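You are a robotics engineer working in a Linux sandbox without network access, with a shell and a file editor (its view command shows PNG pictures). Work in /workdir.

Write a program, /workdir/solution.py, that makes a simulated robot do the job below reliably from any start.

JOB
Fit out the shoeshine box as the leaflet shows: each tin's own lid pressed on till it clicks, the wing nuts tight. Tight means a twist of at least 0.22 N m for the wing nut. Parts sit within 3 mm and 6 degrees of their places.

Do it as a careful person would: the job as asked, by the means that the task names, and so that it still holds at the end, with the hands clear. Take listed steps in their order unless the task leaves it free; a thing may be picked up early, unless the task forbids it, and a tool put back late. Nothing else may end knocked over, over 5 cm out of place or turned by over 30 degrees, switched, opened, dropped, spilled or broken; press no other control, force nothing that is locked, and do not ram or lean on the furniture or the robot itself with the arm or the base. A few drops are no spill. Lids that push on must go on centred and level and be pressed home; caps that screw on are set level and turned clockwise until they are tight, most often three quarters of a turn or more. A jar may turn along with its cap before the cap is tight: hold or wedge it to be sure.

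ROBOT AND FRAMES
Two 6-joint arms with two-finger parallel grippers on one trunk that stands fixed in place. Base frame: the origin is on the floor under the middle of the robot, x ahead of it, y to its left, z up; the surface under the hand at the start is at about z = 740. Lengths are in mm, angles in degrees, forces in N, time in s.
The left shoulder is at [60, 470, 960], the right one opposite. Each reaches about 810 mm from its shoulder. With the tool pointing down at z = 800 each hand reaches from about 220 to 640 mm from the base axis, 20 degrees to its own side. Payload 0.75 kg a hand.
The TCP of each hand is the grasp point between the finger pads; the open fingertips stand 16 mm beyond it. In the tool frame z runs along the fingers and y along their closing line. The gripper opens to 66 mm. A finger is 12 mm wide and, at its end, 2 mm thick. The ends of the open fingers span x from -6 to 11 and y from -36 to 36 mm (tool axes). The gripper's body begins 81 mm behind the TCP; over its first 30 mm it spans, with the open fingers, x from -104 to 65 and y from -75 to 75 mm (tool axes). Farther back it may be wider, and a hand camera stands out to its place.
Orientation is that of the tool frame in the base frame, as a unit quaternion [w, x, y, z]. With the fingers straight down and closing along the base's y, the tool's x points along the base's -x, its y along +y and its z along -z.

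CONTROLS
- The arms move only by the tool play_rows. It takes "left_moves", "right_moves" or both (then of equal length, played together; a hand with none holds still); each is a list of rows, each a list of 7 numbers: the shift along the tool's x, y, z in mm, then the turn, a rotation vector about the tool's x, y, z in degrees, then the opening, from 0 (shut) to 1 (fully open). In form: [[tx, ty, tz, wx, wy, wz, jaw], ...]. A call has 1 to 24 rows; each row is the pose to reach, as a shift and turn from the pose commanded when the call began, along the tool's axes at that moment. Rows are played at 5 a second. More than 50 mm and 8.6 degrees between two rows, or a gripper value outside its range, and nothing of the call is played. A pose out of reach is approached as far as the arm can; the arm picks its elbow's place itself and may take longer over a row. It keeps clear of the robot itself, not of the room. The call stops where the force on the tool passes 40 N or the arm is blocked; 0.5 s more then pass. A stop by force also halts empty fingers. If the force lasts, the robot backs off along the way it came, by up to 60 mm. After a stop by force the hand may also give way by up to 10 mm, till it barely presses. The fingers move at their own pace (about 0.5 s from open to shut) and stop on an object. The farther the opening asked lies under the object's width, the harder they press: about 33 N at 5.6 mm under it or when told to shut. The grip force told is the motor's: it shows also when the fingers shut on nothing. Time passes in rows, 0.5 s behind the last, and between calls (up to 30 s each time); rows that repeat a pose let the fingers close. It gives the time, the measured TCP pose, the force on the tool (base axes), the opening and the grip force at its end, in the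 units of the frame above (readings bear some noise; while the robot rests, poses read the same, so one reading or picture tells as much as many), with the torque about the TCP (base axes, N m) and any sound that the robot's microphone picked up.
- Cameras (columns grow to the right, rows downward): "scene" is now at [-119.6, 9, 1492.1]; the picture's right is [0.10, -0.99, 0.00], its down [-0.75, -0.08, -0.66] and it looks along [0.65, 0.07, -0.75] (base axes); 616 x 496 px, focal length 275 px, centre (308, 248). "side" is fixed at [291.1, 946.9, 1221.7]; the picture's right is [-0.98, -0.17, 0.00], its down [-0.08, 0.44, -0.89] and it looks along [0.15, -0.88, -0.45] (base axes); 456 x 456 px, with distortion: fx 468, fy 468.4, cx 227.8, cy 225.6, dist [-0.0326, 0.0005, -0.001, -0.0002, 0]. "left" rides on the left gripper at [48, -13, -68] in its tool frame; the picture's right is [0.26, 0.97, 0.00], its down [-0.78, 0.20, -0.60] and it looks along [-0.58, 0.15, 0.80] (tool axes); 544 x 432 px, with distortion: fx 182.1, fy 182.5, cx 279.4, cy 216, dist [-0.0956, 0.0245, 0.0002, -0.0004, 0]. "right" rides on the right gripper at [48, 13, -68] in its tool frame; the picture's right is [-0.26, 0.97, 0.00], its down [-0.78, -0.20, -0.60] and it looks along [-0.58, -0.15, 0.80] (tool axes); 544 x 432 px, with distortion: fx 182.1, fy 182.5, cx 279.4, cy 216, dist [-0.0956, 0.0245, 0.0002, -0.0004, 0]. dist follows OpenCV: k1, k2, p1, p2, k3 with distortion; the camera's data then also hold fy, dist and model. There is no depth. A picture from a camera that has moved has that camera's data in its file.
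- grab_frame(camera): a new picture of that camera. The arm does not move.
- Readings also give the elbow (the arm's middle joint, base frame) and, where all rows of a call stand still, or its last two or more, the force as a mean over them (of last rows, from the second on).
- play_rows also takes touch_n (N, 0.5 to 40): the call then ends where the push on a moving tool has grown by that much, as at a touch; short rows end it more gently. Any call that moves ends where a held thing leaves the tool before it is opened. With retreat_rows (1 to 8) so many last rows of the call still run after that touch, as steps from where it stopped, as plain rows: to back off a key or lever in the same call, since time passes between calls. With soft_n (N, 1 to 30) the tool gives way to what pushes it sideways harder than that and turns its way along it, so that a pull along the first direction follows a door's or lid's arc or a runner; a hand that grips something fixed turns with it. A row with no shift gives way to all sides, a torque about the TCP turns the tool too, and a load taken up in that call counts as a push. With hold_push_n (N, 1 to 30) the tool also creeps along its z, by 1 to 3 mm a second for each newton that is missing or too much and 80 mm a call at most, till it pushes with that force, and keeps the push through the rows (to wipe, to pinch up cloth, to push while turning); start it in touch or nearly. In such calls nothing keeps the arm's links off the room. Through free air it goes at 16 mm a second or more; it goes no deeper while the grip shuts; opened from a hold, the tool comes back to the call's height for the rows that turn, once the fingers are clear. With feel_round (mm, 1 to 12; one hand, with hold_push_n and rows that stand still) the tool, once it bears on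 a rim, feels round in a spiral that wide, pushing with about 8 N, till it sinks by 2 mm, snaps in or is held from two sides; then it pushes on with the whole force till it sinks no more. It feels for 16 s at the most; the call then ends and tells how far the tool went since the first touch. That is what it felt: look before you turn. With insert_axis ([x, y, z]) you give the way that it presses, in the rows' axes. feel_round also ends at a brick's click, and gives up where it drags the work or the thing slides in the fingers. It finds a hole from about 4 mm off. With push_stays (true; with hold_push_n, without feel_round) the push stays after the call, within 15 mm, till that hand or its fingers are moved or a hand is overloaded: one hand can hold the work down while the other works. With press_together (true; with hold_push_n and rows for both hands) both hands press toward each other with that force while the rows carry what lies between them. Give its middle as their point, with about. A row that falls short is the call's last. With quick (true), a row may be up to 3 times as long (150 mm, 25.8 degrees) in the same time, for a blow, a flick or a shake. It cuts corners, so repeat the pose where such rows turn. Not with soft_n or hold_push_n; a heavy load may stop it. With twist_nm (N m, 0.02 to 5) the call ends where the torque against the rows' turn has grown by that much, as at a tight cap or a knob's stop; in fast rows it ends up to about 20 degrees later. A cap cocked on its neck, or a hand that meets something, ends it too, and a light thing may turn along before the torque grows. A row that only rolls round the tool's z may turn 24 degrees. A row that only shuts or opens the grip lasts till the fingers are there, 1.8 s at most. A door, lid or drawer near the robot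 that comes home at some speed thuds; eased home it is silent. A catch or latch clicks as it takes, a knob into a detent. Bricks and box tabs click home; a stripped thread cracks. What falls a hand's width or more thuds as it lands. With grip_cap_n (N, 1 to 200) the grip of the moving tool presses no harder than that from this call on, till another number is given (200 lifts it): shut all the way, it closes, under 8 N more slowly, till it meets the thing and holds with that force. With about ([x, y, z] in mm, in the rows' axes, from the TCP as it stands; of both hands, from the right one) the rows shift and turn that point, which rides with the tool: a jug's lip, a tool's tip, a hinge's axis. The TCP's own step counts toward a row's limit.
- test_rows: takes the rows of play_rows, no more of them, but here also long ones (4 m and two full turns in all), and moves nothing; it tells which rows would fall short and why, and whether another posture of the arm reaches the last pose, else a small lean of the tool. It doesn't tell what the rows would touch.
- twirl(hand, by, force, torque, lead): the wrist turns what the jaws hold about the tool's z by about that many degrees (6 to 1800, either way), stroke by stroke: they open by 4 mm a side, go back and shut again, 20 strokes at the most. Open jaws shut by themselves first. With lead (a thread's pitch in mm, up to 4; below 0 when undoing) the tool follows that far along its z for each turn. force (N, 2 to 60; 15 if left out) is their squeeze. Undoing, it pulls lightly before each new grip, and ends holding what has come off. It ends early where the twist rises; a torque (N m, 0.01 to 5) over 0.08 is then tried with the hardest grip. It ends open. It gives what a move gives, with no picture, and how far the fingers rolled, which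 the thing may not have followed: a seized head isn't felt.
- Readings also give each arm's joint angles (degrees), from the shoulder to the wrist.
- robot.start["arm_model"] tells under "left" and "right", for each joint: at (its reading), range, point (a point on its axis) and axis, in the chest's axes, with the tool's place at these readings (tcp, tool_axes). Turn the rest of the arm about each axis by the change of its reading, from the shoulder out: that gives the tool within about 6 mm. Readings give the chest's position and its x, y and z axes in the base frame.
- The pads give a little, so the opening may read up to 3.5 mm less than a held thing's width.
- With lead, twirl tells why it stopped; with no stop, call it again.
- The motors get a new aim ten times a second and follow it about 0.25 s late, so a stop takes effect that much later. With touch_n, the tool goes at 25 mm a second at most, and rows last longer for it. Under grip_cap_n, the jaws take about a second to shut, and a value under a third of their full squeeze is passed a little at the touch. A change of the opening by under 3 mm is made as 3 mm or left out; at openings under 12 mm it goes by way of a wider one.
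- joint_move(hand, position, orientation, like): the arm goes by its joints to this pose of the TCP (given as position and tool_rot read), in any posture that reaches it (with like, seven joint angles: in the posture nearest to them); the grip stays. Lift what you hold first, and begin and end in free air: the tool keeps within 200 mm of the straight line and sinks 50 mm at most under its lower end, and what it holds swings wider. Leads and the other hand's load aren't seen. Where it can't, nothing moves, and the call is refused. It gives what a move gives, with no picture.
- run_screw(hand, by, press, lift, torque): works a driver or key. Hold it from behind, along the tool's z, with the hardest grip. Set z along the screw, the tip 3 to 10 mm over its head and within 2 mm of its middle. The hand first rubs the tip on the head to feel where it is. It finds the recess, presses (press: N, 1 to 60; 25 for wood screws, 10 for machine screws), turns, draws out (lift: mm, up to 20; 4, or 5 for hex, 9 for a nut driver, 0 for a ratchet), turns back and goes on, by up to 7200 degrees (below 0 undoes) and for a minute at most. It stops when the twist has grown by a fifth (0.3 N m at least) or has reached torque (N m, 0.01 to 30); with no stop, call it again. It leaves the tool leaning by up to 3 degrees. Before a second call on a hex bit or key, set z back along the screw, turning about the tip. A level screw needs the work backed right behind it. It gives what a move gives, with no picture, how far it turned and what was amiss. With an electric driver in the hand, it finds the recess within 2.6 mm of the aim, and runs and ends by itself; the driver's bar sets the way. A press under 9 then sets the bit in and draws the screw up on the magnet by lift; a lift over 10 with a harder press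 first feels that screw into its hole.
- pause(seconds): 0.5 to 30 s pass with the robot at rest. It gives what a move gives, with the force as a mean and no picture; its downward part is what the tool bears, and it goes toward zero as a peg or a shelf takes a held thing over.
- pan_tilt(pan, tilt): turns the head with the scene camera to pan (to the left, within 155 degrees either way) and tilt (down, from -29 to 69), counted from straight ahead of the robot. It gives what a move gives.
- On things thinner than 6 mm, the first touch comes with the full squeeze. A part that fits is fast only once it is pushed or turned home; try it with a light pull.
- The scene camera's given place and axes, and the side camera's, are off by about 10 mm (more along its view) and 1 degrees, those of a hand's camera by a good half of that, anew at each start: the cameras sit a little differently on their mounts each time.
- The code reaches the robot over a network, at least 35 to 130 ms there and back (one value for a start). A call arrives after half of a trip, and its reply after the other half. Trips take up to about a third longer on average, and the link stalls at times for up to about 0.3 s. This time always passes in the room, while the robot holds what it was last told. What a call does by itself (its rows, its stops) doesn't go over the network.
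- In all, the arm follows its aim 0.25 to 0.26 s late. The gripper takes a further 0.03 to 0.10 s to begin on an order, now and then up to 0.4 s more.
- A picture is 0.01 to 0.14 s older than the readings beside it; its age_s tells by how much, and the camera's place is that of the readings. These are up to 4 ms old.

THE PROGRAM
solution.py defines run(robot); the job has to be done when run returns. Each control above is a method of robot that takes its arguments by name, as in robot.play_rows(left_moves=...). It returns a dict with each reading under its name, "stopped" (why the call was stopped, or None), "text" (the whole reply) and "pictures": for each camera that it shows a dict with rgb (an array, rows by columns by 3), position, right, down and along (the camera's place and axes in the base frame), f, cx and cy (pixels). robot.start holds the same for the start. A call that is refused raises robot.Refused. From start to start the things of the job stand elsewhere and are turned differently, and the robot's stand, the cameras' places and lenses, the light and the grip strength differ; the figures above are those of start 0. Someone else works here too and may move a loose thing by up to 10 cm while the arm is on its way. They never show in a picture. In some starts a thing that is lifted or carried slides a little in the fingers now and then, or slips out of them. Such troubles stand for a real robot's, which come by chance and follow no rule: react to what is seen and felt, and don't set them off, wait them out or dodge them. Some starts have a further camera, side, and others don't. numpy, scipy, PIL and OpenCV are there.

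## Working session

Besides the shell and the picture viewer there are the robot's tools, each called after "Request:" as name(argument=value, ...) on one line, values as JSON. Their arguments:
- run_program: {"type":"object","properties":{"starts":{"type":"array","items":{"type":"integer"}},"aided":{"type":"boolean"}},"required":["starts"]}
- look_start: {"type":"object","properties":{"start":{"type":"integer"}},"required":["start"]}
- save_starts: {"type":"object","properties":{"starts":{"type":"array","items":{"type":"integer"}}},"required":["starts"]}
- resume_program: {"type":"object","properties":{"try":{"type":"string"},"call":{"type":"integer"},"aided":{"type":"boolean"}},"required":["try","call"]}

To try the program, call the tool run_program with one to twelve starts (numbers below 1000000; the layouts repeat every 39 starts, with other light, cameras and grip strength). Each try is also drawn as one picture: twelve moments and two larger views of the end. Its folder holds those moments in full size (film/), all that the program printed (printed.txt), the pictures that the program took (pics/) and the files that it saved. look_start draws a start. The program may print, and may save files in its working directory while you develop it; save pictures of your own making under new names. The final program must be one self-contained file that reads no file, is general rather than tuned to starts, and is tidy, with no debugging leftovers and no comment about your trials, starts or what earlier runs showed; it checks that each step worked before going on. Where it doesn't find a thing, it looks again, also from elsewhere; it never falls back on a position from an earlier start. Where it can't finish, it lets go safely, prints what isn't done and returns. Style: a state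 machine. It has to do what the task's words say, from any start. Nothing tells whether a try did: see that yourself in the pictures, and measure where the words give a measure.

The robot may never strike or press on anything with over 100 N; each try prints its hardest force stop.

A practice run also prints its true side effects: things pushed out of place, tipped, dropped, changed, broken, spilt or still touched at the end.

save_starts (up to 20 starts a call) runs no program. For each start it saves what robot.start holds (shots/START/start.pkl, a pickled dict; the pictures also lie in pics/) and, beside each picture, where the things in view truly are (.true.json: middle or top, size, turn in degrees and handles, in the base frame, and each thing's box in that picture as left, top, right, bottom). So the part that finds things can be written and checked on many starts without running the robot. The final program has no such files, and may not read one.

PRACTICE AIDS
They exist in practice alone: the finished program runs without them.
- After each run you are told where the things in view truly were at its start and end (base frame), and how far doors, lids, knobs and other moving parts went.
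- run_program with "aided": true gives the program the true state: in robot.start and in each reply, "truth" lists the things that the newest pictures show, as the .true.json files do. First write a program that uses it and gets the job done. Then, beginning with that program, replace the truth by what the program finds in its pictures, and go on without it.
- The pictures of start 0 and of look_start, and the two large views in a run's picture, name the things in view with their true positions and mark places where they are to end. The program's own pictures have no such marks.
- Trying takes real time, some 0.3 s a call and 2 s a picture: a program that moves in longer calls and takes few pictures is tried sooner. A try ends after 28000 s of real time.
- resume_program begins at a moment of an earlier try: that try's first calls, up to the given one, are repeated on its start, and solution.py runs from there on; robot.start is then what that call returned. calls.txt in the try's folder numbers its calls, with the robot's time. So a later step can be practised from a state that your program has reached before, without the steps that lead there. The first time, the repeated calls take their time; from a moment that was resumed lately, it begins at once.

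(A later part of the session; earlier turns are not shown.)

```bash
cd /workdir && cat src/a_geo.py src/b_vision.py src/c_filter.py
```

```text
import collections
import contextlib
import enum
import functools
import itertools
import math

import cv2
import numpy as np
from scipy.optimize import linear_sum_assignment
from scipy.spatial import ConvexHull
from scipy.spatial.transform import Rotation

# ---------------------------------------------------------------- rigid motions

EX, EY, EZ = np.eye(3)
DOWN = np.diag([-1.0, 1.0, -1.0])


def vec(*values):
    return np.array(values, float)


def norm(v):
    return float(np.linalg.norm(v))


def unit(v):
    return np.asarray(v, float) / max(norm(v), 1e-12)


def wrap(angle, period=360.0):
    return (angle + period / 2) % period - period / 2


def rx(angle):
    c, s = math.cos(math.radians(angle)), math.sin(math.radians(angle))
    return np.array([[1, 0, 0], [0, c, -s], [0, s, c]])


def ry(angle):
    c, s = math.cos(math.radians(angle)), math.sin(math.radians(angle))
    return np.array([[c, 0, s], [0, 1, 0], [-s, 0, c]])


def rz(angle):
    c, s = math.cos(math.radians(angle)), math.sin(math.radians(angle))
    return np.array([[c, -s, 0], [s, c, 0], [0, 0, 1]])


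def turn(rotvec):
    """The matrix of a rotation vector given in degrees."""
    return cv2.Rodrigues(np.radians(np.asarray(rotvec, float)))[0]


def rotvec(R):
    """The rotation vector of a matrix, in degrees."""
    return Rotation.from_matrix(R[:3, :3]).as_rotvec(degrees=True)


def pose(p=(0, 0, 0), R=None):
    T = np.eye(4)
    T[:3, 3] = p
    if R is not None:
        T[:3, :3] = R
    return T


def flat(x, y, z, yaw=0.0):
    return pose((x, y, z), rz(yaw))


def inv(T):
    return pose(-T[:3, :3].T @ T[:3, 3], T[:3, :3].T)


def at(T, points):
    return np.asarray(points, float) @ T[:3, :3].T + T[:3, 3]


def shifted(T, by):
    return pose(T[:3, 3] + by, T[:3, :3])


def raised(T, height):
    return shifted(T, EZ * height)


def yaw_of(T):
    return math.degrees(math.atan2(T[1, 0], T[0, 0]))


def tilt_of(T):
    return math.degrees(math.acos(min(1.0, max(-1.0, T[2, 2]))))


def step(d):
    """The small motion (shift in mm, turn in degrees) as a pose."""
    return pose(d[:3], turn(d[3:]))


def unstep(T):
    return np.r_[T[:3, 3], rotvec(T)]


def blend(A, B, share):
    return A @ step(unstep(inv(A) @ B) * share)


def skew(v):
    return np.array([[0, -v[2], v[1]], [v[2], 0, -v[0]], [-v[1], v[0], 0]])


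# ---------------------------------------------------------------- arm kinematics

SIDE = {"left": -1.0, "right": 1.0}
SHOULDER = {"left": vec(60, 470, 960), "right": vec(60, -470, 960)}
UPPER_ARM, ELBOW_BEND, FOREARM, HAND = 305.85, 11.23, 300.0, 199.7
FLANGE = np.array([[0.0, 0, 1], [0, 1, 0], [-1, 0, 0]])
JOINT_LOW = vec(-172, -100, 31, -120, 8, -172)
JOINT_HIGH = vec(172, 68, 165, 120, 122, 172)


def arm_chain(hand, q):
    """Tool pose, joint points and joint axes at the six joint angles q."""
    s = SIDE[hand]
    base = rz(s * q[0])
    elbow = SHOULDER[hand] + base @ ry(q[1] + ELBOW_BEND) @ EZ * UPPER_ARM
    fore = base @ ry(q[1] + q[2] - 90)
    wrist = elbow + fore[:, 0] * FOREARM
    rolled = fore @ rx(s * q[3])
    bent = rolled @ ry(q[4])
    tool = pose(wrist + bent[:, 0] * HAND, bent @ rx(s * q[5]) @ FLANGE)
    points = np.array([SHOULDER[hand], SHOULDER[hand], elbow, wrist, wrist, wrist])
    axes = np.array([s * EZ, base[:, 1], base[:, 1], s * fore[:, 0], rolled[:, 1], s * bent[:, 0]])
    return tool, points, axes


def forward(hand, q):
    return arm_chain(hand, q)[0]


def jacobian(hand, q):
    """Shift (mm) and turn (degrees) of the tool, in base axes, for a degree of each joint."""
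    tool, points, axes = arm_chain(hand, q)
    return np.vstack([np.cross(axes, tool[:3, 3] - points).T * math.pi / 180, axes.T])


def joints_for(hand, T):
    """Joint angles (elbow up, wrist bent down) for a tool pose; None beyond the arm's length."""
    s = SIDE[hand]
    w = T[:3, 3] - T[:3, 2] * HAND - SHOULDER[hand]
    length = norm(w)
    if not 60 < length < UPPER_ARM + FOREARM:
        return None
    heading = math.degrees(math.atan2(w[1], w[0]))
    bend = math.degrees(math.acos((length ** 2 - UPPER_ARM ** 2 - FOREARM ** 2) / (2 * UPPER_ARM * FOREARM)))
    lift = math.degrees(math.acos((length ** 2 + UPPER_ARM ** 2 - FOREARM ** 2) / (2 * UPPER_ARM * length)))
    q1 = math.degrees(math.atan2(math.hypot(w[0], w[1]), w[2])) - lift - ELBOW_BEND
    q2 = bend + ELBOW_BEND
    M = (rz(heading) @ ry(q1 + q2 - 90)).T @ T[:3, :3] @ FLANGE.T
    q4 = math.degrees(math.acos(min(1.0, max(-1.0, M[0, 0]))))
    q3 = math.degrees(math.atan2(M[1, 0], -M[2, 0]))
    q5 = math.degrees(math.atan2(M[0, 1], M[0, 2]))
    return vec(s * heading, q1, q2, s * q3, q4, s * q5)
# ---------------------------------------------------------------- pictures and edge models


class View:
    """One picture with its lens and the camera's place as it was read."""

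    def __init__(self, picture):
        self.rgb = np.asarray(picture["rgb"], np.float32)
        self.height, self.width = self.rgb.shape[:2]
        self.focal = vec(picture["f"], picture.get("fy", picture["f"]))
        self.centre = vec(picture["cx"], picture["cy"]) + PIXEL_ORIGIN
        self.dist = np.asarray(picture.get("dist", np.zeros(5)), float)
        axes = np.column_stack([picture["right"], picture["down"], picture["along"]])
        self.read = pose(picture["position"], Rotation.from_matrix(axes).as_matrix())
        self.tone = cv2.GaussianBlur(self.rgb / 255, (0, 0), 0.6)

    def project(self, points):
        """Pixels of points given in the camera's frame."""
        points = np.asarray(points, float)
        depth = np.maximum(points[..., 2], 1e-3)
        x, y = np.clip(points[..., 0] / depth, -4, 4), np.clip(points[..., 1] / depth, -4, 4)
        k1, k2, p1, p2, k3 = self.dist
        r2 = x * x + y * y
        radial = 1 + r2 * (k1 + r2 * (k2 + r2 * k3))
        u = x * radial + 2 * p1 * x * y + p2 * (r2 + 2 * x * x)
        v = y * radial + p1 * (r2 + 2 * y * y) + 2 * p2 * x * y
        return np.stack([u, v], -1) * self.focal + self.centre

    def rays(self, pixels):
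        """Directions, in the camera's frame, that pixels look along."""
        pixels = np.asarray(pixels, float)
        xy = (pixels - self.centre) / self.focal
        for _ in range(25):
            ray = np.concatenate([xy, np.ones_like(xy[..., :1])], -1)
            xy = xy + 0.6 * (pixels - self.project(ray)) / self.focal
        return np.concatenate([xy, np.ones_like(xy[..., :1])], -1)

    def inside(self, pixels, margin=2.0):
        u, v = pixels[..., 0], pixels[..., 1]
        return (u > margin) & (v > margin) & (u < self.width - 1 - margin) & (v < self.height - 1 - margin)

    @staticmethod
    def sample(image, pixels):
        pixels = np.asarray(pixels, np.float32)
        grid = pixels.reshape(-1, pixels.shape[-2], 2)
        out = cv2.remap(image, grid[..., 0], grid[..., 1], cv2.INTER_LINEAR, borderMode=cv2.BORDER_REPLICATE)
        return out.reshape(pixels.shape[:-1] + image.shape[2:])


PIXEL_ORIGIN = -0.5


def circle(radius, z, centre=(0, 0), count=16):
    a = np.arange(count) * 2 * math.pi / count
    return np.column_stack([centre[0] + radius * np.cos(a), centre[1] + radius * np.sin(a), np.full(count, z)])


def corners(xs, ys, zs):
    return np.array([[x, y, z] for x in xs for y in ys for z in zs], float)


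def hull_planes(points):
    planes = ConvexHull(points).equations
    return planes[np.unique(np.round(planes, 3) + 0.0, axis=0, return_index=True)[1]]


def hull_probes(points, spacing):
    """Points along the edges of a convex solid."""
    hull = ConvexHull(points)
    edges = np.unique(np.sort(hull.simplices[:, [0, 1, 1, 2, 2, 0]].reshape(-1, 2), axis=1), axis=0)
    return np.vstack([np.linspace(points[a], points[b], 2 + int(norm(points[a] - points[b]) / spacing))
                      for a, b in edges])


class Shape:
    """A rigid thing: short pieces of its edges, and convex solids that hide what lies behind."""

    def __init__(self):
        self.rows, self.cones, self.solids, self.wells = [], [], [], []

    def line(self, a, b, weight=1.0, spacing=7.0):
        a, b = np.asarray(a, float), np.asarray(b, float)
        count = max(1, round(norm(b - a) / spacing))
        for k in range(count):
            self.rows.append(np.r_[a + (b - a) * (k + 0.5) / count, (b - a) * 0.4 / count, weight, 0])

    def outline(self, points, weight=1.0, spacing=7.0):
        for a, b in zip(points, np.roll(points, -1, axis=0)):
            self.line(a, b, weight, spacing)

    def ring(self, radius, z, centre=(0, 0), weight=1.0, drawn=False):
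        """A round edge, or a thin line if it is drawn."""
        count = int(np.clip(round(radius * 1.3), 12, 36))
        for p in circle(radius, z, centre, count):
            tangent = vec(centre[1] - p[1], p[0] - centre[0], 0) * 0.7 * math.pi / count
            self.rows.append(np.r_[p, tangent, weight, drawn])

    def well(self, radius, top, bottom, centre=(0, 0), weight=1.0):
        """A round hole: its rim, and the edge of its floor as far as the rim shows it."""
        self.ring(radius, top, centre, weight)
        first = len(self.rows)
        self.ring(radius, bottom, centre, weight)
        self.wells.append((first, len(self.rows), vec(*centre), radius, top))

    def solid(self, points):
        self.solids.append(np.asarray(points, float))

    def cone(self, r0, z0, r1, z1, centre=(0, 0), weight=1.0):
        self.solid(np.vstack([circle(r0, z0, centre), circle(r1, z1, centre)]))
        if weight:
            self.cones.append((vec(*centre), r0, z0, r1, z1, weight))

    def block(self, xs, ys, zs, top=1.0, sides=1.0, foot=1.0, spacing=7.0):
        self.solid(corners(xs, ys, zs))
        rim = [(xs[0], ys[0]), (xs[1], ys[0]), (xs[1], ys[1]), (xs[0], ys[1])]
        for z, weight in ((zs[1], top), (zs[0], foot)):
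            if weight:
                self.outline([(x, y, z) for x, y in rim], weight, spacing)
        for x, y in rim if sides else []:
            self.line((x, y, zs[0]), (x, y, zs[1]), sides, spacing)

    def done(self, spacing=8.0):
        self.rows = np.array(self.rows).reshape(-1, 8)
        planes = [hull_planes(s) for s in self.solids]
        self.starts = np.cumsum([0] + [len(p) for p in planes[:-1]])
        self.planes = np.vstack(planes)
        self.points = np.vstack(self.solids)
        self.probes = np.vstack([hull_probes(s, spacing) for s in self.solids])
        self.probes = self.probes[np.unique(np.rint(self.probes * 2.5 / spacing), axis=0, return_index=True)[1]]
        self.low, self.high = self.points.min(0), self.points.max(0)
        self.middle, self.radius = (self.low + self.high) / 2, norm(self.high - self.low) / 2
        return self

    def distance(self, points, enough):
        """The least distance of points (in the shape's frame) from its solids, up to enough."""
        points = points[((points > self.low - enough) & (points < self.high + enough)).all(1)]
        if not len(points):
            return enough
        over = np.maximum.reduceat(points @ self.planes[:, :3].T + self.planes[:, 3], self.starts, 1)
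        return min(enough, float(over.min()))

    def hides(self, eye, points, grow=-0.25):
        """Which points lie behind or in this shape, seen from eye (both in its frame)."""
        near = (self.planes[:, :3] @ eye + self.planes[:, 3] - grow).astype(np.float32)
        far = (points @ self.planes[:, :3].T + self.planes[:, 3] - grow).astype(np.float32)
        cross = near / np.where(np.abs(near - far) < 1e-6, 1e-6, near - far)
        enter = np.where(near > 0, np.where(far > 0, 2, cross), 0)
        leave = np.where((near <= 0) & (far > 0), cross, 1)
        return (np.maximum.reduceat(enter, self.starts, 1) < np.minimum.reduceat(leave, self.starts, 1)).any(1)

    def depths(self, eye, rays, grow):
        """How far each ray from eye runs till it meets this shape, in its own lengths."""
        slope = (rays @ self.planes[:, :3].T).astype(np.float32)
        cross = (grow - self.planes[:, :3] @ eye - self.planes[:, 3]).astype(np.float32) / (slope + 1e-9)
        enter = np.maximum.reduceat(np.where(slope < 0, cross, 0), self.starts, 1)
        leave = np.minimum.reduceat(np.where(slope < 0, np.inf, cross), self.starts, 1)
        return np.where(enter < leave, enter, np.inf).min(1)

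    def pieces(self, eye):
        """Edge pieces (middle, half length, weight, drawn) seen from eye, and whether the shape itself shows them."""
        rows = [self.rows]
        for centre, r0, z0, r1, z1, weight in self.cones:
            off = eye[:2] - centre
            at_eye = r0 + (r1 - r0) * (eye[2] - z0) / (z1 - z0)
            spread = math.acos(np.clip(at_eye / max(norm(off), 1e-6), -1, 1))
            count = max(1, round(abs(z1 - z0) / 5))
            share = (np.arange(count)[:, None] + 0.5) / count
            for side in (-1, 1):
                a = math.atan2(off[1], off[0]) + side * spread
                low, high = (np.r_[centre + r * vec(math.cos(a), math.sin(a)), z] for r, z in ((r0, z0), (r1, z1)))
                shown = weight * (abs(at_eye) < 0.9 * norm(off))
                rest = np.tile(np.r_[(high - low) * 0.4 / count, shown, 0], (count, 1))
                rows.append(np.hstack([low + (high - low) * share, rest]))
        rows = np.vstack(rows)
        points, shown = rows[:, :3].copy(), rows[:, 6] > 0
        for first, last, centre, radius, top in self.wells:
            p = points[first:last]
            p += (eye - p) * ((top - p[:, 2:]) / (eye[2] - p[:, 2:]))
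            shown[first:last] &= np.linalg.norm(p[:, :2] - centre, axis=1) < radius - 1.0
        return rows, shown & ~self.hides(eye, points)


def gap_between(a, A, b, B, enough):
    """The clearance between shape a at pose A and shape b at pose B, up to enough."""
    if norm(at(A, a.middle) - at(B, b.middle)) > a.radius + b.radius + enough:
        return enough
    T = inv(B) @ A
    return min(b.distance(at(T, a.probes), enough), a.distance(at(inv(T), b.probes), enough))


def seen_pieces(view, shape, T, screens=()):
    """The pieces of a shape at pose T (camera's frame) that no screen (shape, pose, margin) hides."""
    rows, shown = shape.pieces(inv(T)[:3, 3])
    points = at(T, rows[:, :3])
    shown &= (points[:, 2] > 12) & view.inside(view.project(points), 3)
    for screen, place, margin in screens:
        index = np.flatnonzero(shown)
        if len(index):
            back = inv(place)
            shown[index] = ~screen.hides(back[:3, 3], at(back, points[index]), margin)
    return rows[shown], np.flatnonzero(shown)


class Edges:
    """The picture's edges found across the pieces of a shape, and how the pieces move with its pose."""

    def __init__(self, view, rows, T, reach):
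        middle, half = at(T, rows[:, :3]), rows[:, 3:6] @ T[:3, :3].T
        self.pixels = view.project(middle)
        along = (view.project(middle + half) - view.project(middle - half)) / 2
        length = np.maximum(np.linalg.norm(along, axis=1), 1e-6)
        self.normals = along[:, ::-1] * vec(1, -1) / length[:, None]
        self.weights = rows[:, 6] * np.clip(length / 2 - rows[:, 7] / 2, 0, 1)
        self.slopes = np.column_stack([((view.project(middle + 0.01 * axis) - self.pixels) * self.normals).sum(1) / 0.01
                                       for axis in T[:3, :3].T])
        self.jacobian = np.hstack([self.slopes, np.cross(rows[:, :3], self.slopes) * math.pi / 180])
        offsets = np.arange(-reach - 1.5, reach + 1.6, 0.5)
        spots = self.pixels[:, None] + along[:, None] * np.linspace(-1, 1, 4)[:, None]
        profile = view.sample(view.tone, spots[:, :, None] + self.normals[:, None, None] * offsets[:, None]).mean(1)
        strength = np.linalg.norm(profile[:, 2:] - profile[:, :-2], axis=2)
        drawn = np.flatnonzero(rows[:, 7])
        wide = np.pad(profile[drawn], ((0, 0), (2, 2), (0, 0)), "edge")
        strength[drawn] = np.sqrt(np.maximum(((wide[:, 3:-3] - wide[:, :-6]) * (wide[:, 3:-3] - wide[:, 6:])).sum(2), 0))
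        before, here, after = strength[:, :-2], strength[:, 1:-1], strength[:, 2:]
        peak = np.where((here > before) & (here >= after), here, 0)
        best = np.argsort(-peak, axis=1)[:, :int(np.clip(reach, 3, 9))]
        fine = 0.25 * (after - before) / np.maximum(2 * here - before - after, 1e-6)
        self.offsets = np.take_along_axis(offsets[2:-2] + fine, best, 1)
        self.contrast = np.take_along_axis(peak / (profile[:, 2:-2].mean(2) + 0.1), best, 1)
        self.strength = self.contrast ** 2 / (self.contrast ** 2 + FAINT_EDGE ** 2)

    def support(self, moves, blur):
        """How well the pieces lie on edges after each of these small motions."""
        grid = np.arange(-60, 60.01, 0.5)
        table = (self.strength[:, :, None] * np.exp(-0.5 * ((grid - self.offsets[:, :, None]) / blur) ** 2)).max(1)
        index = np.clip(np.rint(moves @ self.jacobian.T * 2).astype(np.int32) + 120, 0, 240)
        return table.astype(np.float32)[np.arange(len(table)), index] @ self.weights

    def nearest(self, move, blur):
        """For each piece the offset of the edge it belongs to, and the trust in that."""
        like = self.strength * np.exp(-0.5 * ((self.offsets - (self.jacobian @ move)[:, None]) / blur) ** 2)
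        total = like.sum(1) + 1e-9
        return (like * self.offsets).sum(1) / total, np.minimum(like.max(1) * 1.0, 1.0)


FAINT_EDGE = 0.035
EDGE_NOISE = 0.7
RANDOM = np.random.default_rng(0)


class Fit:
    """A shape's pose in a camera's frame, what the picture tells about it, and the share of edges found."""

    def __init__(self, T, information, gradient, score, amount):
        self.T, self.information, self.gradient, self.score, self.amount = T, information, gradient, score, amount


def search_moves(edges, spread, start, reach):
    """Draw motions from the prior and narrow down on the few that lay the pieces on edges best."""
    root = np.linalg.cholesky(spread)
    values, axes = np.linalg.eigh((edges.jacobian @ root).T @ (edges.jacobian @ root) / len(edges.weights))
    visible = np.sqrt(np.maximum(values, 1e-9))
    draws = RANDOM.normal(size=(4000, 6)) * np.minimum(1.2, visible)
    blur = max(1.0, reach / 6)
    while True:
        merit = edges.support(start + draws @ (root @ axes).T, blur) / edges.weights.sum()
        merit = merit - 0.004 * (draws ** 2).sum(1)
        kept = draws[np.argsort(-merit)[:60]]
        if blur <= 0.9:
            break
        jitter = np.minimum(0.5 * blur / visible, 0.4 * np.minimum(1, visible))
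        draws = np.vstack([kept, np.repeat(kept, 25, 0) + RANDOM.normal(size=(1500, 6)) * jitter])
        blur *= 0.7
    return start + root @ axes @ kept[0]


def settle_shape(view, shape, T, T0, prior, screens):
    """Draw a shape from T onto the nearest edges."""
    for blurs in ((2.0, 1.5, 1.2), (1.2, 1.0, 0.8), (0.8, 0.7, 0.7)):
        rows = seen_pieces(view, shape, T, screens)[0]
        if len(rows) < 6:
            return None
        edges, move, off = Edges(view, rows, T, 5), np.zeros(6), unstep(inv(T0) @ T)
        for blur in blurs:
            offset, trust = edges.nearest(move, blur)
            weighted = edges.jacobian * (trust * edges.weights / EDGE_NOISE ** 2)[:, None]
            information, gradient = weighted.T @ edges.jacobian, weighted.T @ offset
            move = np.linalg.solve(information + prior, gradient - prior @ off)
        T = T @ step(move)
    amount = float(edges.weights.sum()) + 1e-6
    return Fit(T, information, gradient - information @ move, float(trust @ edges.weights) / amount, amount)


def fit_shape(view, shape, T0, spread, screens=(), good=0.7):
    """Lay a shape on the picture's edges, from the pose T0 with the covariance spread (shape's frame)."""
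    T, prior, best = T0, np.linalg.inv(spread), None
    for _ in range(3):
        rows = seen_pieces(view, shape, T, screens)[0]
        if len(rows) < 6:
            break
        rows = rows[np.sort(RANDOM.permutation(len(rows))[:300])]
        slopes = Edges(view, rows, T, 1).jacobian
        typical = np.percentile(np.sqrt(((slopes @ spread) * slopes).sum(1)), 80)
        if typical > 1.0:
            reach = min(45, math.ceil(3 * typical) + 2)
            T = T @ step(search_moves(Edges(view, rows, T, reach), spread, -unstep(inv(T0) @ T), reach))
        fit = settle_shape(view, shape, T, T0, prior, screens)
        if fit and (best is None or fit.score > best.score):
            best = fit
        if not fit or best.score > good or typical < 4.0:
            break
        T = fit.T
    return best


# ---------------------------------------------------------------- estimation


def adjoint(T):
    """Carries a small motion from the frame T to the frame that T is given in."""
    A = np.zeros((6, 6))
    A[:3, :3] = A[3:, 3:] = T[:3, :3]
    A[:3, 3:] = skew(T[:3, 3]) @ T[:3, :3] * math.pi / 180
    return A


def variances(*deviations):
    return np.diag(np.square(np.hstack(deviations).astype(float)))


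class Frame:
    """A pose with its slope: how it moves, in its own axes, with the filter's state."""

    def __init__(self, T, slope):
        self.T, self.slope = T, slope

    def then(self, local, part=None):
        slope = adjoint(inv(local)) @ self.slope
        if part is not None:
            slope[:, part] += np.eye(6)
        return Frame(self.T @ local, slope)

    def seen_from(self, other):
        T = inv(other.T) @ self.T
        return Frame(T, self.slope - adjoint(inv(T)) @ other.slope)


class Filter:
    """One Kalman filter for the errors of the arms and cameras and for the poses of all things."""

    SIZE = 210

    def __init__(self):
        self.cov = np.zeros((self.SIZE, self.SIZE))
        self.owners, self.used = [], 0

    def enrol(self, owner, *deviations):
        spread = variances(*deviations)
        part = slice(self.used, self.used + len(spread))
        self.used = part.stop
        self.owners.append((owner, part))
        self.cov[part, part] = spread
        return part

    def origin(self):
        return Frame(np.eye(4), np.zeros((6, self.SIZE)))

    def spread(self, frame):
        return frame.slope @ self.cov @ frame.slope.T + 1e-6 * np.eye(6)

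    def loosen(self, part, *deviations):
        self.cov[part, part] += variances(*deviations)

    def fade(self, part, share):
        """Keep only this share of what is known about some states."""
        self.cov[part, :] *= share
        self.cov[:, part] *= share

    @contextlib.contextmanager
    def trial(self):
        """Take back, at the end, whatever was learnt meanwhile."""
        cov, states = self.cov.copy(), [dict(vars(owner)) for owner, _ in self.owners]
        try:
            yield
        finally:
            self.cov = cov
            for (owner, _), state in zip(self.owners, states):
                vars(owner).update(state)

    def observe(self, predict, fit, floor):
        """Take in a fit of the pose that predict() gives; floor is the least uncertainty of any fit."""
        soften = np.linalg.inv(np.eye(6) + fit.information @ floor)
        information, moved = soften @ fit.information, np.zeros(self.SIZE)
        for _ in range(3):
            frame = predict()
            pull = soften @ fit.gradient + information @ (unstep(inv(frame.T) @ fit.T) + frame.slope @ moved)
            cross = self.cov @ frame.slope.T
            gain = cross @ np.linalg.inv(np.eye(6) + information @ frame.slope @ cross)
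            change = gain @ pull - moved
            for owner, part in self.owners:
                owner.correct(change[part])
            moved += change
            if np.abs(change).max() < 0.3:
                break
        self.cov -= gain @ information @ cross.T
        self.cov = (self.cov + self.cov.T) / 2
```

```bash
cd /workdir && cat src/d_shapes.py src/d_skins.py
```

```text
# ---------------------------------------------------------------- the things and the gripper (mm)

TABLE_Z, TABLE_HALF = 740.0, vec(360, 625)
DECK_Z, POCKET_Z, WALL_Z, GABLE_Z, STUD_Z = 12.0, 5.0, 43.7, 121.7, 149.6
STUD_X, ROW_Y, POCKET_X, CROSS_X, DAUBER_X = 148.0, 39.0, 95.0, 47.0, 21.0
PEG_LENGTH, BAR_HEIGHT = 12.0, 16.0
DIVIDERS = ("long", "short")
ROUND_KINDS = ("tin", "lid", "bottle", "dauber")


def box_shape():
    """Origin under its middle, x along it, the tins' row and the label toward -y."""
    s = Shape()
    x_out, x_in, y_out, y_in, y_top, y_foot = 153.0, 143.15, 85.8, 76.1, 25.7, 75.8
    s.outline([(-x_out, -y_out, 0), (x_out, -y_out, 0), (x_out, y_out, 0), (-x_out, y_out, 0)])
    s.outline([(-x_in, -y_in, DECK_Z), (x_in, -y_in, DECK_Z), (x_in, y_in, DECK_Z), (-x_in, y_in, DECK_Z)])
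    s.solid(corners((-x_in, x_in), (-y_in, y_in), (0, POCKET_Z - 0.5)))
    for a in (-1, 1):
        s.solid(corners((-x_out, x_out), (a * y_out, a * y_in), (0, WALL_Z)))
        s.line((-x_out, a * y_out, WALL_Z), (x_out, a * y_out, WALL_Z))
        s.line((-x_in, a * y_in, WALL_Z), (x_in, a * y_in, WALL_Z))
        faces = (a * x_out, a * x_in)
        s.solid(np.vstack([corners(faces, (-y_foot, y_foot), (0, WALL_Z)), corners(faces, (-y_top, y_top), [GABLE_Z])]))
        s.outline(corners(faces, (-y_top, y_top), [GABLE_Z])[[0, 1, 3, 2]])
        s.cone(2.9, GABLE_Z, 2.9, STUD_Z, (a * STUD_X, 0))
        s.ring(2.9, STUD_Z, (a * STUD_X, 0))
        s.well(19.9, DECK_Z, POCKET_Z, (a * POCKET_X, ROW_Y))
        s.well(6.0, DECK_Z, POCKET_Z, (a * DAUBER_X, ROW_Y))
        for b in (-1, 1):
            s.line((a * x_out, b * y_out, 0), (a * x_out, b * y_out, WALL_Z))
            s.line((a * x_in, b * y_in, DECK_Z), (a * x_in, b * y_in, WALL_Z))
            s.line((a * x_out, b * y_out, WALL_Z), (a * x_out, b * y_foot, WALL_Z))
            s.block((a * x_in, a * (x_in - 9)), (b * 2.5, b * 8.5), (DECK_Z, WALL_Z), foot=0)
            for x in faces:
                s.line((x, b * y_foot, WALL_Z), (x, b * y_top, GABLE_Z))
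            for c in (-1, 1):
                s.block(a * CROSS_X + c * vec(2.5, 8.5), (b * y_in, b * (y_in - 6)), (DECK_Z, WALL_Z), foot=0)
    for x in (-POCKET_X, 0, POCKET_X):
        s.well(28.3, DECK_Z, POCKET_Z, (x, -ROW_Y))
    return s.done()


def divider_shape(half, notches, notches_up):
    s = Shape()
    whole, notched = (0, 36) if notches_up else (36, 0)
    cuts = [-half] + [x + side for x in notches for side in (-2.5, 2.5)] + [half]
    s.solid(corners((-half, half), (-2, 2), (whole, 18)))
    for xs in zip(cuts[::2], cuts[1::2]):
        s.solid(corners(xs, (-2, 2), (18, notched)))
    for y in (-2.05, 2.05):
        s.line((-half, y, whole), (half, y, whole))
        for a, b in zip(cuts[::2], cuts[1::2]):
            s.line((a + 2, y, notched), (b - 2, y, notched))
        for x in (-half, half):
            s.line((x, y, 0), (x, y, 36))
        for x in cuts[1:-1]:
            s.line((x, y, 18), (x, y, 18 + (notched - 18) * 0.85), spacing=5)
        for x in notches:
            s.line((x - 2.5, y, 18), (x + 2.5, y, 18))
    for x in (-half, half):
        s.line((x, -2, 36), (x, 2, 36), 2)
    return s.done()


def tin_shape():
    s = Shape()
    s.cone(27.65, 0, 27.65, 13.6)
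    s.cone(26.8, 13.6, 26.8, 21.2)
    for radius, z, weight in ((27.2, 0, 1), (27.65, 13.6, 0.5), (26.8, 21.2, 0.8)):
        s.ring(radius, z, weight=weight)
    s.well(26.0, 22, 19, weight=0.8)
    return s.done()


def lid_shape():
    s = Shape()
    s.cone(28.7, 0, 28.7, 9.2)
    s.cone(28.7, 9.2, 27.6, 10.2, weight=0)
    for radius, z, weight in ((29.1, 0, 1), (28.7, 9.2, 0.5), (27.6, 10.2, 0.5)):
        s.ring(radius, z, weight=weight)
    s.ring(24.8, 10.4, weight=2, drawn=True)
    return s.done()


def bottle_shape():
    s = Shape()
    s.cone(19.3, 0, 19.3, 56)
    s.cone(19.3, 56, 13, 64.7, weight=0)
    s.cone(13.55, 64.7, 13.55, 85)
    s.cone(13.55, 85, 12.1, 88, weight=0)
    for z in (0, 10.3, 15.2, 45.7, 50.6):
        s.ring(19.3 if z else 19, z, weight=0.4)
    s.ring(13.55, 64.7)
    s.ring(12.1, 88)
    return s.done()


def dauber_shape():
    s = Shape()
    s.cone(5.3, 0, 5.7, 57.8)
    s.cone(10.6, 57.8, 10.6, 68)
    s.cone(10.55, 68, 12.35, 84)
    for radius, z, weight in ((5.4, 0, 1), (10.6, 57.8, 0.5), (10.55, 68, 1), (12.35, 84, 1)):
        s.ring(radius, z, weight=weight)
    return s.done()


def nut_shape():
    s = Shape()
    s.cone(8.8, 0, 7.15, 11)
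    s.ring(8.8, 0)
    s.ring(7.15, 11)
    s.ring(3.2, 11, weight=2)
    wing = [(8.4, 0.6), (14.2, 6.0), (18.0, 15.0), (15.1, 19.4), (9.6, 19.0), (6.5, 11.0)]
    for a in (-1, 1):
        s.solid([(a * x, y, z) for x, z in wing for y in (-1.56, 1.56)])
        for y in (-1.56, 1.56):
            for (x0, z0), (x1, z1) in zip(wing, wing[1:]):
                s.line((a * x0, y, z0), (a * x1, y, z1), spacing=3)
    return s.done(5)


def plank_shape(half_length, half_width, height, holes):
    s = Shape()
    s.block((-half_length, half_length), (-half_width, half_width), (0, height))
    for x, radius in holes:
        s.ring(radius, height, (x, 0), 2)
    return s.done()


def rounded(half_length, half_width, radius, z):
    rim = circle(radius, z, count=16) @ rz(11.25).T
    return rim + np.sign(rim) * vec(half_length - radius, half_width - radius, 0)


def pad_shape():
    """Origin at the height of its pegs' ends."""
    s = Shape()
    s.solid(np.vstack([rounded(75, 28, 13, PEG_LENGTH), rounded(75, 28, 13, 21)]))
    s.solid(np.vstack([rounded(74, 27.3, 12, 21), rounded(74, 27.3, 12, 24.5)]))
    s.outline(rounded(75, 28, 13, PEG_LENGTH))
    s.outline(rounded(74, 27.3, 12, 24.5))
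    for x in (-45, 45):
        s.cone(3.5, 0, 3.5, PEG_LENGTH, (x, 0))
    return s.done()


def rack_shape():
    s = Shape()
    s.block((-75, 75), (-61.7, 61.7), (0, 6), sides=0)
    for xs in ((-60, -40), (40, 60)):
        for ys in ((-61.7, -45), (-39, -3), (3, 39), (45, 61.7)):
            s.block(xs, ys, (6, 18), foot=0.5)
    return s.done()


def table_shape():
    """The edges of its top, and the room beside and behind it, which the arms keep out of."""
    s = Shape()
    top = corners((-TABLE_HALF[0], TABLE_HALF[0]), (-TABLE_HALF[1], TABLE_HALF[1]), [0])
    s.outline(top[[0, 1, 3, 2]], spacing=30)
    s.line(top[0] - 30 * EZ, top[1] - 30 * EZ, spacing=30)
    s.solid(np.vstack([top - 25 * EZ, top - 30 * EZ]))
    for side in (-1, 1):
        s.solid(corners((-600, 500), side * (TABLE_HALF[1] + vec(70, 200)), (0, 700)))
    s.solid(corners((TABLE_HALF[0], 500), (-700, 700), (0, 700)))
    return s.done(400)


def leaflet_shape():
    """Origin under the middle of its lower edge; it leans back along x."""
    s = Shape()
    sheet = at(pose((0, 0, 4), ry(30)), corners((0, 3), (-210, 210), (0, 297)))
    s.solid(sheet)
    s.outline(sheet[[0, 1, 3, 2]], spacing=20)
    return s.done(20)


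def finger_edges(opening):
    """The fingers' edges and screw holes in the tool frame, to find the hand camera's place on its mount."""
    s = Shape()
    for side in (-1, 1):
        def on(x, z, out=0.0):
            return vec(x, side * (opening / 2 + 0.1 * (16 - z) + out), z)
        for a, b in ((on(-2.5, 16.1), on(7.4, 16.1)), (on(-2.5, 16.1), on(-26.2, -49.6)),
                     (on(1.26, -1.45), on(-18.25, -55.5)), (on(1.26, -1.45), on(9.5, -43.1)),
                     (on(-18.25, -55.5), on(10.4, -55.6)), (on(7.4, 16.1, 2.0), on(16.8, -31.6, 18.5))):
            s.line(a, b, spacing=4)
        s.line(on(7.4, 16.1), on(18.4, -39.3), 0.5, 4)
        for x in (-12.8, -0.8, 11.2):
            for c, d, _ in circle(1.0, 0, count=8):
                s.rows.append(np.r_[on(x + c, -61.9) + EZ * d, -0.4 * d, 0, 0.4 * c, 1, 0])
        s.solid([on(-2.3, 16.1, 0.1), on(7.2, 16.1, 0.1), on(7.2, 16.1, 0.5), on(18.1, -39.3, 0.1),
                 on(16.3, -31.6, 17.5), on(15.4, -39.3, 0.1)])
        for profile, inner in ((((18.4, -39.6), (26.4, -47.6), (26.4, -54.6), (20.4, -59.6), (16.4, -51.6)), 0.2),
                               (((19.4, -57.6), (19.4, -81.6), (-16.6, -81.6), (-16.6, -57.6)), 1.5)):
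            s.solid([on(x, z, out) for x, z in profile for out in (inner, 21)])
    return s.done()


@functools.lru_cache(maxsize=None)
def fingers_shape(opening):
    s = Shape()
    for side in (-1, 1):
        def level(xs, inner, outer, *zs):
            return corners(xs, side * (opening / 2 + vec(inner, outer)), zs)
        waist = level((-21.3, 17.8), 5.2, 24.8, -36)
        s.solid(np.vstack([level((-2.5, 7.4), 0, 2, 16), waist]))
        s.solid(np.vstack([waist, level((-26.5, 26.5), 6, 25.5, -48, -56), level((-19, 21), 7, 25, -80)]))
    return s.done(6)


def hand_shape():
    """The gripper without its fingers: rail, cameras and wrist."""
    s = Shape()
    s.solid(corners((-35, 27), (-75, 75), (-108, -79)))
    s.solid(corners((-104, -30), (-25, 25), (-130, -81)))
    s.solid(corners((33, 64), (-25, 25), (-88, -59)))
    s.solid(np.vstack([circle(48, -100, count=8), circle(48, -235, count=8)]))
    return s.done(14)


def trunk_shape():
    s = Shape()
    s.solid(corners((-200, 176), (-602, 602), (700, 833)))
    return s.done(60)


def link_shape(length, radius):
    s = Shape()
    s.solid(np.vstack([circle(radius, -radius, count=8), circle(radius, length + radius / 2, count=8)]))
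    return s.done(25)


HAND_SHAPE, FOREARM_SHAPE, UPPER_ARM_SHAPE = hand_shape(), link_shape(FOREARM, 40), link_shape(UPPER_ARM, 50)
DECK_SHAPE = plank_shape(143, 76, DECK_Z - 0.5, [])
TRUNK_SHAPE = trunk_shape()
SHAPES = {
    "table": table_shape(),
    "leaflet": leaflet_shape(),
    "box": box_shape(),
    "long": divider_shape(141, (-CROSS_X, CROSS_X), True),
    "short": divider_shape(75, (0,), False),
    "tin": tin_shape(),
    "lid": lid_shape(),
    "bottle": bottle_shape(),
    "dauber": dauber_shape(),
    "bar": plank_shape(166, 27, BAR_HEIGHT, ((-STUD_X, 3.5), (-45, 4), (45, 4), (STUD_X, 3.5))),
    "nut": nut_shape(),
    "pad": pad_shape(),
    "rack": rack_shape(),
    "rest": plank_shape(140.5, 36.4, 20, ()),
}


# ---------------------------------------------------------------- finding things by their colours

# Each paint beside the table's: log lightness, red over green, green over blue; then the spread of each.
PAINTS = {
    "table": (0.0, 0.0, 0.0, 0.16, 0.022, 0.026),
    "wear": (0.03, 0.12, 0.11, 0.13, 0.08, 0.08),
    "teak": (-0.43, 0.38, 0.34, 0.28, 0.055, 0.1),
    "cedar": (-0.02, 0.34, 0.31, 0.13, 0.04, 0.06),
    "pine": (0.08, 0.19, 0.29, 0.27, 0.05, 0.08),
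    "ply": (-0.15, 0.22, 0.29, 0.24, 0.035, 0.055),
    "black": (-0.85, 0.04, 0.03, 0.22, 0.03, 0.035),
    "lacquer": (-0.6, 0.04, 0.02, 0.22, 0.025, 0.03),
    "brown": (-0.58, 0.3, 0.17, 0.18, 0.08, 0.08),
    "tan": (-0.23, 0.36, 0.26, 0.2, 0.1, 0.11),
    "cream": (0.38, 0.045, 0.24, 0.13, 0.035, 0.055),
    "ivory": (0.4, 0.04, 0.11, 0.14, 0.028, 0.055),
    "white": (0.36, 0.04, 0.03, 0.15, 0.025, 0.04),
    "steel": (-0.3, 0.07, 0.09, 0.25, 0.05, 0.08),
    "blue": (-0.22, -0.33, -0.46, 0.22, 0.14, 0.12),
    "red": (-0.42, 1.0, 0.07, 0.25, 0.24, 0.05),
    "beech": (-0.29, 0.18, 0.22, 0.22, 0.045, 0.07),
    "bristle": (-0.48, 0.145, 0.1, 0.17, 0.04, 0.04),
    "brass": (-0.45, 0.15, 0.42, 0.4, 0.06, 0.2),
}
ANY_COLOUR = 10.0


def likeness(colours, paint):
    """How densely the colours of a paint (or of one paint for each spot) lie at these colours."""
    mean, spread = np.split(np.asarray(paint, np.float32), 2, axis=-1)
    return 1 / (1 + (((colours - mean) / spread) ** 2).sum(-1) / 6) ** 4 / spread.prod(-1)


def bareness(colours):
    return likeness(colours, PAINTS["table"]) + 0.12 * likeness(colours, PAINTS["wear"])


class Skin:
    """Painted spots on a thing as it rests, and spots round it where the table should show."""

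    def __init__(self, kind, bands, top=(), rest=None, count=80, halo=7.0):
        """bands gives the paints up to each height, top those of the top face out to each radius."""
        self.rest = np.eye(4) if rest is None else rest
        shape, random = SHAPES[kind], np.random.default_rng(1)
        hulls = [ConvexHull(solid) for solid in shape.solids]
        faces = np.vstack([hull.points[hull.simplices] for hull in hulls])
        normals = np.vstack([hull.equations[:, :3] for hull in hulls])
        areas = np.linalg.norm(np.cross(faces[:, 1] - faces[:, 0], faces[:, 2] - faces[:, 0]), axis=1)
        areas *= np.maximum(0, 1 + 1.5 * normals @ self.rest[2, :3])
        drawn = random.choice(len(faces), 3 * count, p=areas / areas.sum())
        points, normals = np.einsum("nk,nkd->nd", random.dirichlet([1.3] * 3, len(drawn)), faces[drawn]), normals[drawn]
        paints = [next(paint for radius, paint in top if norm(p[:2]) < radius) if top and n[2] > 0.9
                  else next(paint for height, paint in bands if p[2] < height) for p, n in zip(points, normals)]
        kept = [k for k, p in enumerate(points + 0.5 * normals) if paints[k] and shape.distance(p[None], 1) > 0.2][:count]
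        self.paints = np.array([PAINTS[paints[k]] for k in kept], np.float32)
        self.points, self.normals = at(self.rest, points[kept]), normals[kept] @ self.rest[:3, :3].T

        body = at(self.rest, shape.points)
        hull = ConvexHull(body[:, :2])
        sides = body[hull.simplices, :2]
        lengths = np.linalg.norm(sides[:, 0] - sides[:, 1], axis=1)
        drawn = random.choice(len(sides), 48, p=lengths / lengths.sum())
        outward, behind = hull.equations[drawn, :2], np.arange(len(drawn)) % 2
        rim = np.einsum("nk,nkd->nd", random.dirichlet([1, 1], len(drawn)), sides[drawn]) + halo * outward
        self.halo = np.column_stack([rim, behind * body[:, 2].max()])
        self.halo_normals = np.column_stack([outward * (1 - 2 * behind[:, None]), 0 * behind])
        self.extent = float(np.linalg.norm(body[:, :2], axis=1).max())
        self.width = 2 * float(-hull.equations[:, 2].max())
        self.glossy = kind in ("tin", "lid")
        self.turns = 40 if kind == "leaflet" else 180 if kind not in ROUND_KINDS else 360 * (self.rest[2, 2] ** 2 < 0.5)


class Sight:
    """A view made ready for a search: its colours beside the table's, and how far it sees past known things."""

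    def __init__(self, view, screens):
        self.view, self.eye = view, view.frame().T
        self.rays = view.rays(np.stack(np.meshgrid(np.arange(0, view.width, 3), np.arange(0, view.height, 3)), -1))
        self.depth = np.full(self.rays.shape[:2], np.inf, np.float32)
        for screen in screens:
            self.cover(*screen)
        sinking = self.rays @ self.eye[2, :3]
        reach = (self.eye[2, 3] - TABLE_Z) / np.maximum(-sinking, 1e-3)
        spots = at(self.eye, self.rays * reach[..., None])
        bare = (reach < self.depth) & (abs(spots[..., 0] - 510) < 190) & (abs(spots[..., 1]) < 570)
        self.usable = bare.sum() > 100
        self.colours = np.log(view.tone + 0.04) @ np.array([[1 / 3, 1, 0], [1 / 3, -1, 1], [1 / 3, 0, -1]], np.float32)
        samples = self.colours[::3, ::3][bare | ~self.usable]
        table = np.diag(np.percentile(samples, (55, 25, 25), axis=0))
        for _ in range(6):
            table = np.average(samples, 0, likeness(samples - table, PAINTS["table"]))
        self.colours -= table.astype(np.float32)
        self.burnt = np.where(view.tone[..., 1] > 0.95, 5 * ANY_COLOUR, 0)
        self.bare = np.minimum(bareness(self.colours), np.where(self.burnt, ANY_COLOUR, np.inf))

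    def cover(self, shape, T, margin):
        """Put in a known shape at the pose T (camera's frame)."""
        middle, back = at(T, shape.middle), inv(T)
        across = np.linalg.norm(np.cross(self.rays, middle), axis=2) / np.linalg.norm(self.rays, axis=2)
        near = across < shape.radius + 3 * margin
        if near.any():
            found = shape.depths(back[:3, 3], self.rays[near] @ back[:3, :3].T, margin + 1.5)
            self.depth[near] = np.minimum(self.depth[near], found)

    def locate(self, points):
        """The pixels (rows, columns) of points in the camera's frame, and which of them can be seen."""
        pixels = self.view.project(points)
        seen = (points[..., 2] > 12) & self.view.inside(pixels)
        u, v = np.moveaxis(np.where(seen[..., None], pixels + 0.5, 0).astype(np.int32), -1, 0)
        return (v, u), seen & (points[..., 2] < self.depth[(v + 1) // 3, (u + 1) // 3])

    def agreement(self, skin, places, count=None):
        """For each place (x, y, z, yaw): the votes for a skin there, and the share of it that can be seen."""
        back, angles = inv(self.eye), np.radians(places[:, 3:])
        cos, sin = np.cos(angles), np.sin(angles)

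        def turned(v):
            return np.stack([cos * v[:, 0] - sin * v[:, 1], sin * v[:, 0] + cos * v[:, 1], 0 * cos + v[:, 2]], -1)

        toward = self.eye[:3, 3] - places[:, :3]
        toward /= np.linalg.norm(toward, axis=1, keepdims=True)
        facing = np.maximum(np.einsum("hnd,hd->hn", turned(skin.normals[:count]), toward), 0)
        facing /= facing.sum(1, keepdims=True) + 1e-6
        index, seen = self.locate(at(back, places[:, None, :3] + turned(skin.points[:count])))
        paints, bare = skin.paints[:count], self.bare[index]
        like = likeness(self.colours[index], paints) + self.burnt[index] * (paints[:, 0] > 0.3)
        votes = ((like - bare - 0.5 * ANY_COLOUR) / (like + bare + ANY_COLOUR) * facing * seen).sum(1)
        share = (facing * seen).sum(1)
        if skin.glossy:
            votes = np.maximum(votes, 0.25 * votes)
        if count is None and skin.turns != 40:
            facing = np.einsum("hnd,hd->hn", turned(skin.halo_normals), toward) > -0.05
            index, seen = self.locate(at(back, places[:, None, :3] + turned(skin.halo)))
            covered = ANY_COLOUR / (self.bare[index] + ANY_COLOUR)
            votes -= 0.8 * share * (covered * facing * seen).sum(1) / ((facing * seen).sum(1) + 3)
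        return votes, share


def poll(sights, skin, places, count=None):
    """The mean vote of several sights for each place; it fades where little of the skin is seen."""
    votes, shares = np.zeros(len(places)), np.full(len(places), 0.4)
    for sight in sights:
        points = at(inv(sight.eye), places[:, :3])
        near = (points[:, 2] > 0) & sight.view.inside(sight.view.project(points), -150)
        vote, share = sight.agreement(skin, places[near], count)
        votes[near] += vote
        shares[near] += share
    return votes / shares


def leading(places, votes, count):
    """The places with the most votes, but only a part of them from any one patch of the table."""
    places = places[np.argsort(-votes)]
    patches = places[:, :2] // 70 @ (1, 100)
    order = np.argsort(patches, kind="stable")
    rank = np.empty(len(places))
    rank[order] = np.arange(len(places)) - np.searchsorted(patches[order], patches[order])
    return places[rank < count / 15][:count]


def seek(sights, skin, allowed, heights=(TABLE_Z,), count=5):
    """The best few poses for a skin, with their votes, wherever allowed(points) lets it be."""
    pitch = float(np.clip(skin.width / 4, 4.5, 20))
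    swing = min(30.0, 1.5 * math.degrees(pitch / skin.extent))
    spots = corners(np.arange(200, 900, pitch), np.arange(-700, 700, pitch), heights)
    spots = spots[allowed(spots)]
    yaws = np.arange(-skin.turns / 2, skin.turns / 2 + 1e-3, swing)
    places = np.column_stack([np.repeat(spots, len(yaws), 0), np.tile(yaws, len(spots))]).astype(np.float32)
    for used, kept in ((4, 8000), (16, 900), (None, 300)):
        if len(places):
            parts = np.array_split(places, 1 + len(places) // 20000)
            places = leading(places, np.hstack([poll(sights, skin, part, used) for part in parts]), kept)
    found = []
    while len(places) and len(found) < count:
        close = np.linalg.norm(places[:, :2] - places[0, :2], axis=1) < 4 * pitch
        close &= abs(wrap(places[:, 3] - places[0, 3], max(skin.turns, 180))) < 3 * swing
        group, places = places[close][:6], places[~close]
        for scale in (0.5, 0.25, 0.12):
            jitter = RANDOM.normal(size=(60, 4)) * vec(pitch, pitch, 0, min(swing, skin.turns)) * scale
            group = np.vstack([group, np.resize(group, jitter.shape) + jitter])
            votes = poll(sights, skin, group)
            group = group[np.argsort(-votes)[:6]]
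        found.append((float(votes.max()), flat(*group[0]) @ skin.rest))
    return [entry for entry in found if entry[0] > max(vote for vote, _ in found) - 0.3]


DISC_PAINTS = {"black": ("black", "black", "lacquer"), "brown": ("brown", "brown", "tan"), "neutral": ("steel", "cream", "ivory")}


@functools.lru_cache(maxsize=None)
def skin_of(kind, colour=None):
    if kind == "tin":
        band, polish, _ = DISC_PAINTS[colour]
        return Skin(kind, ((13, band), (99, "steel")), ((99, polish),))
    if kind == "lid":
        lacquer = DISC_PAINTS[colour][2]
        return Skin(kind, ((99, None),), ((0 if colour == "neutral" else 14, None), (99, lacquer)))
    if kind == "bottle":
        body = "white" if colour == "blue" else "brown"
        return Skin(kind, ((12, body), (45, None), (65, body), (99, colour)))
    if kind == "dauber":
        return Skin(kind, ((68.3, "beech"), (99, "bristle")))
    if kind == "pad":
        return Skin(kind, ((21, "teak"), (99, "black")))
    paint = {"box": "teak", "bar": "cedar", "rack": "ply", "nut": "brass", "leaflet": "white"}.get(kind, "pine")
    return Skin(kind, ((999, paint),), count=160 if kind in ("box", "leaflet") else 80)
```

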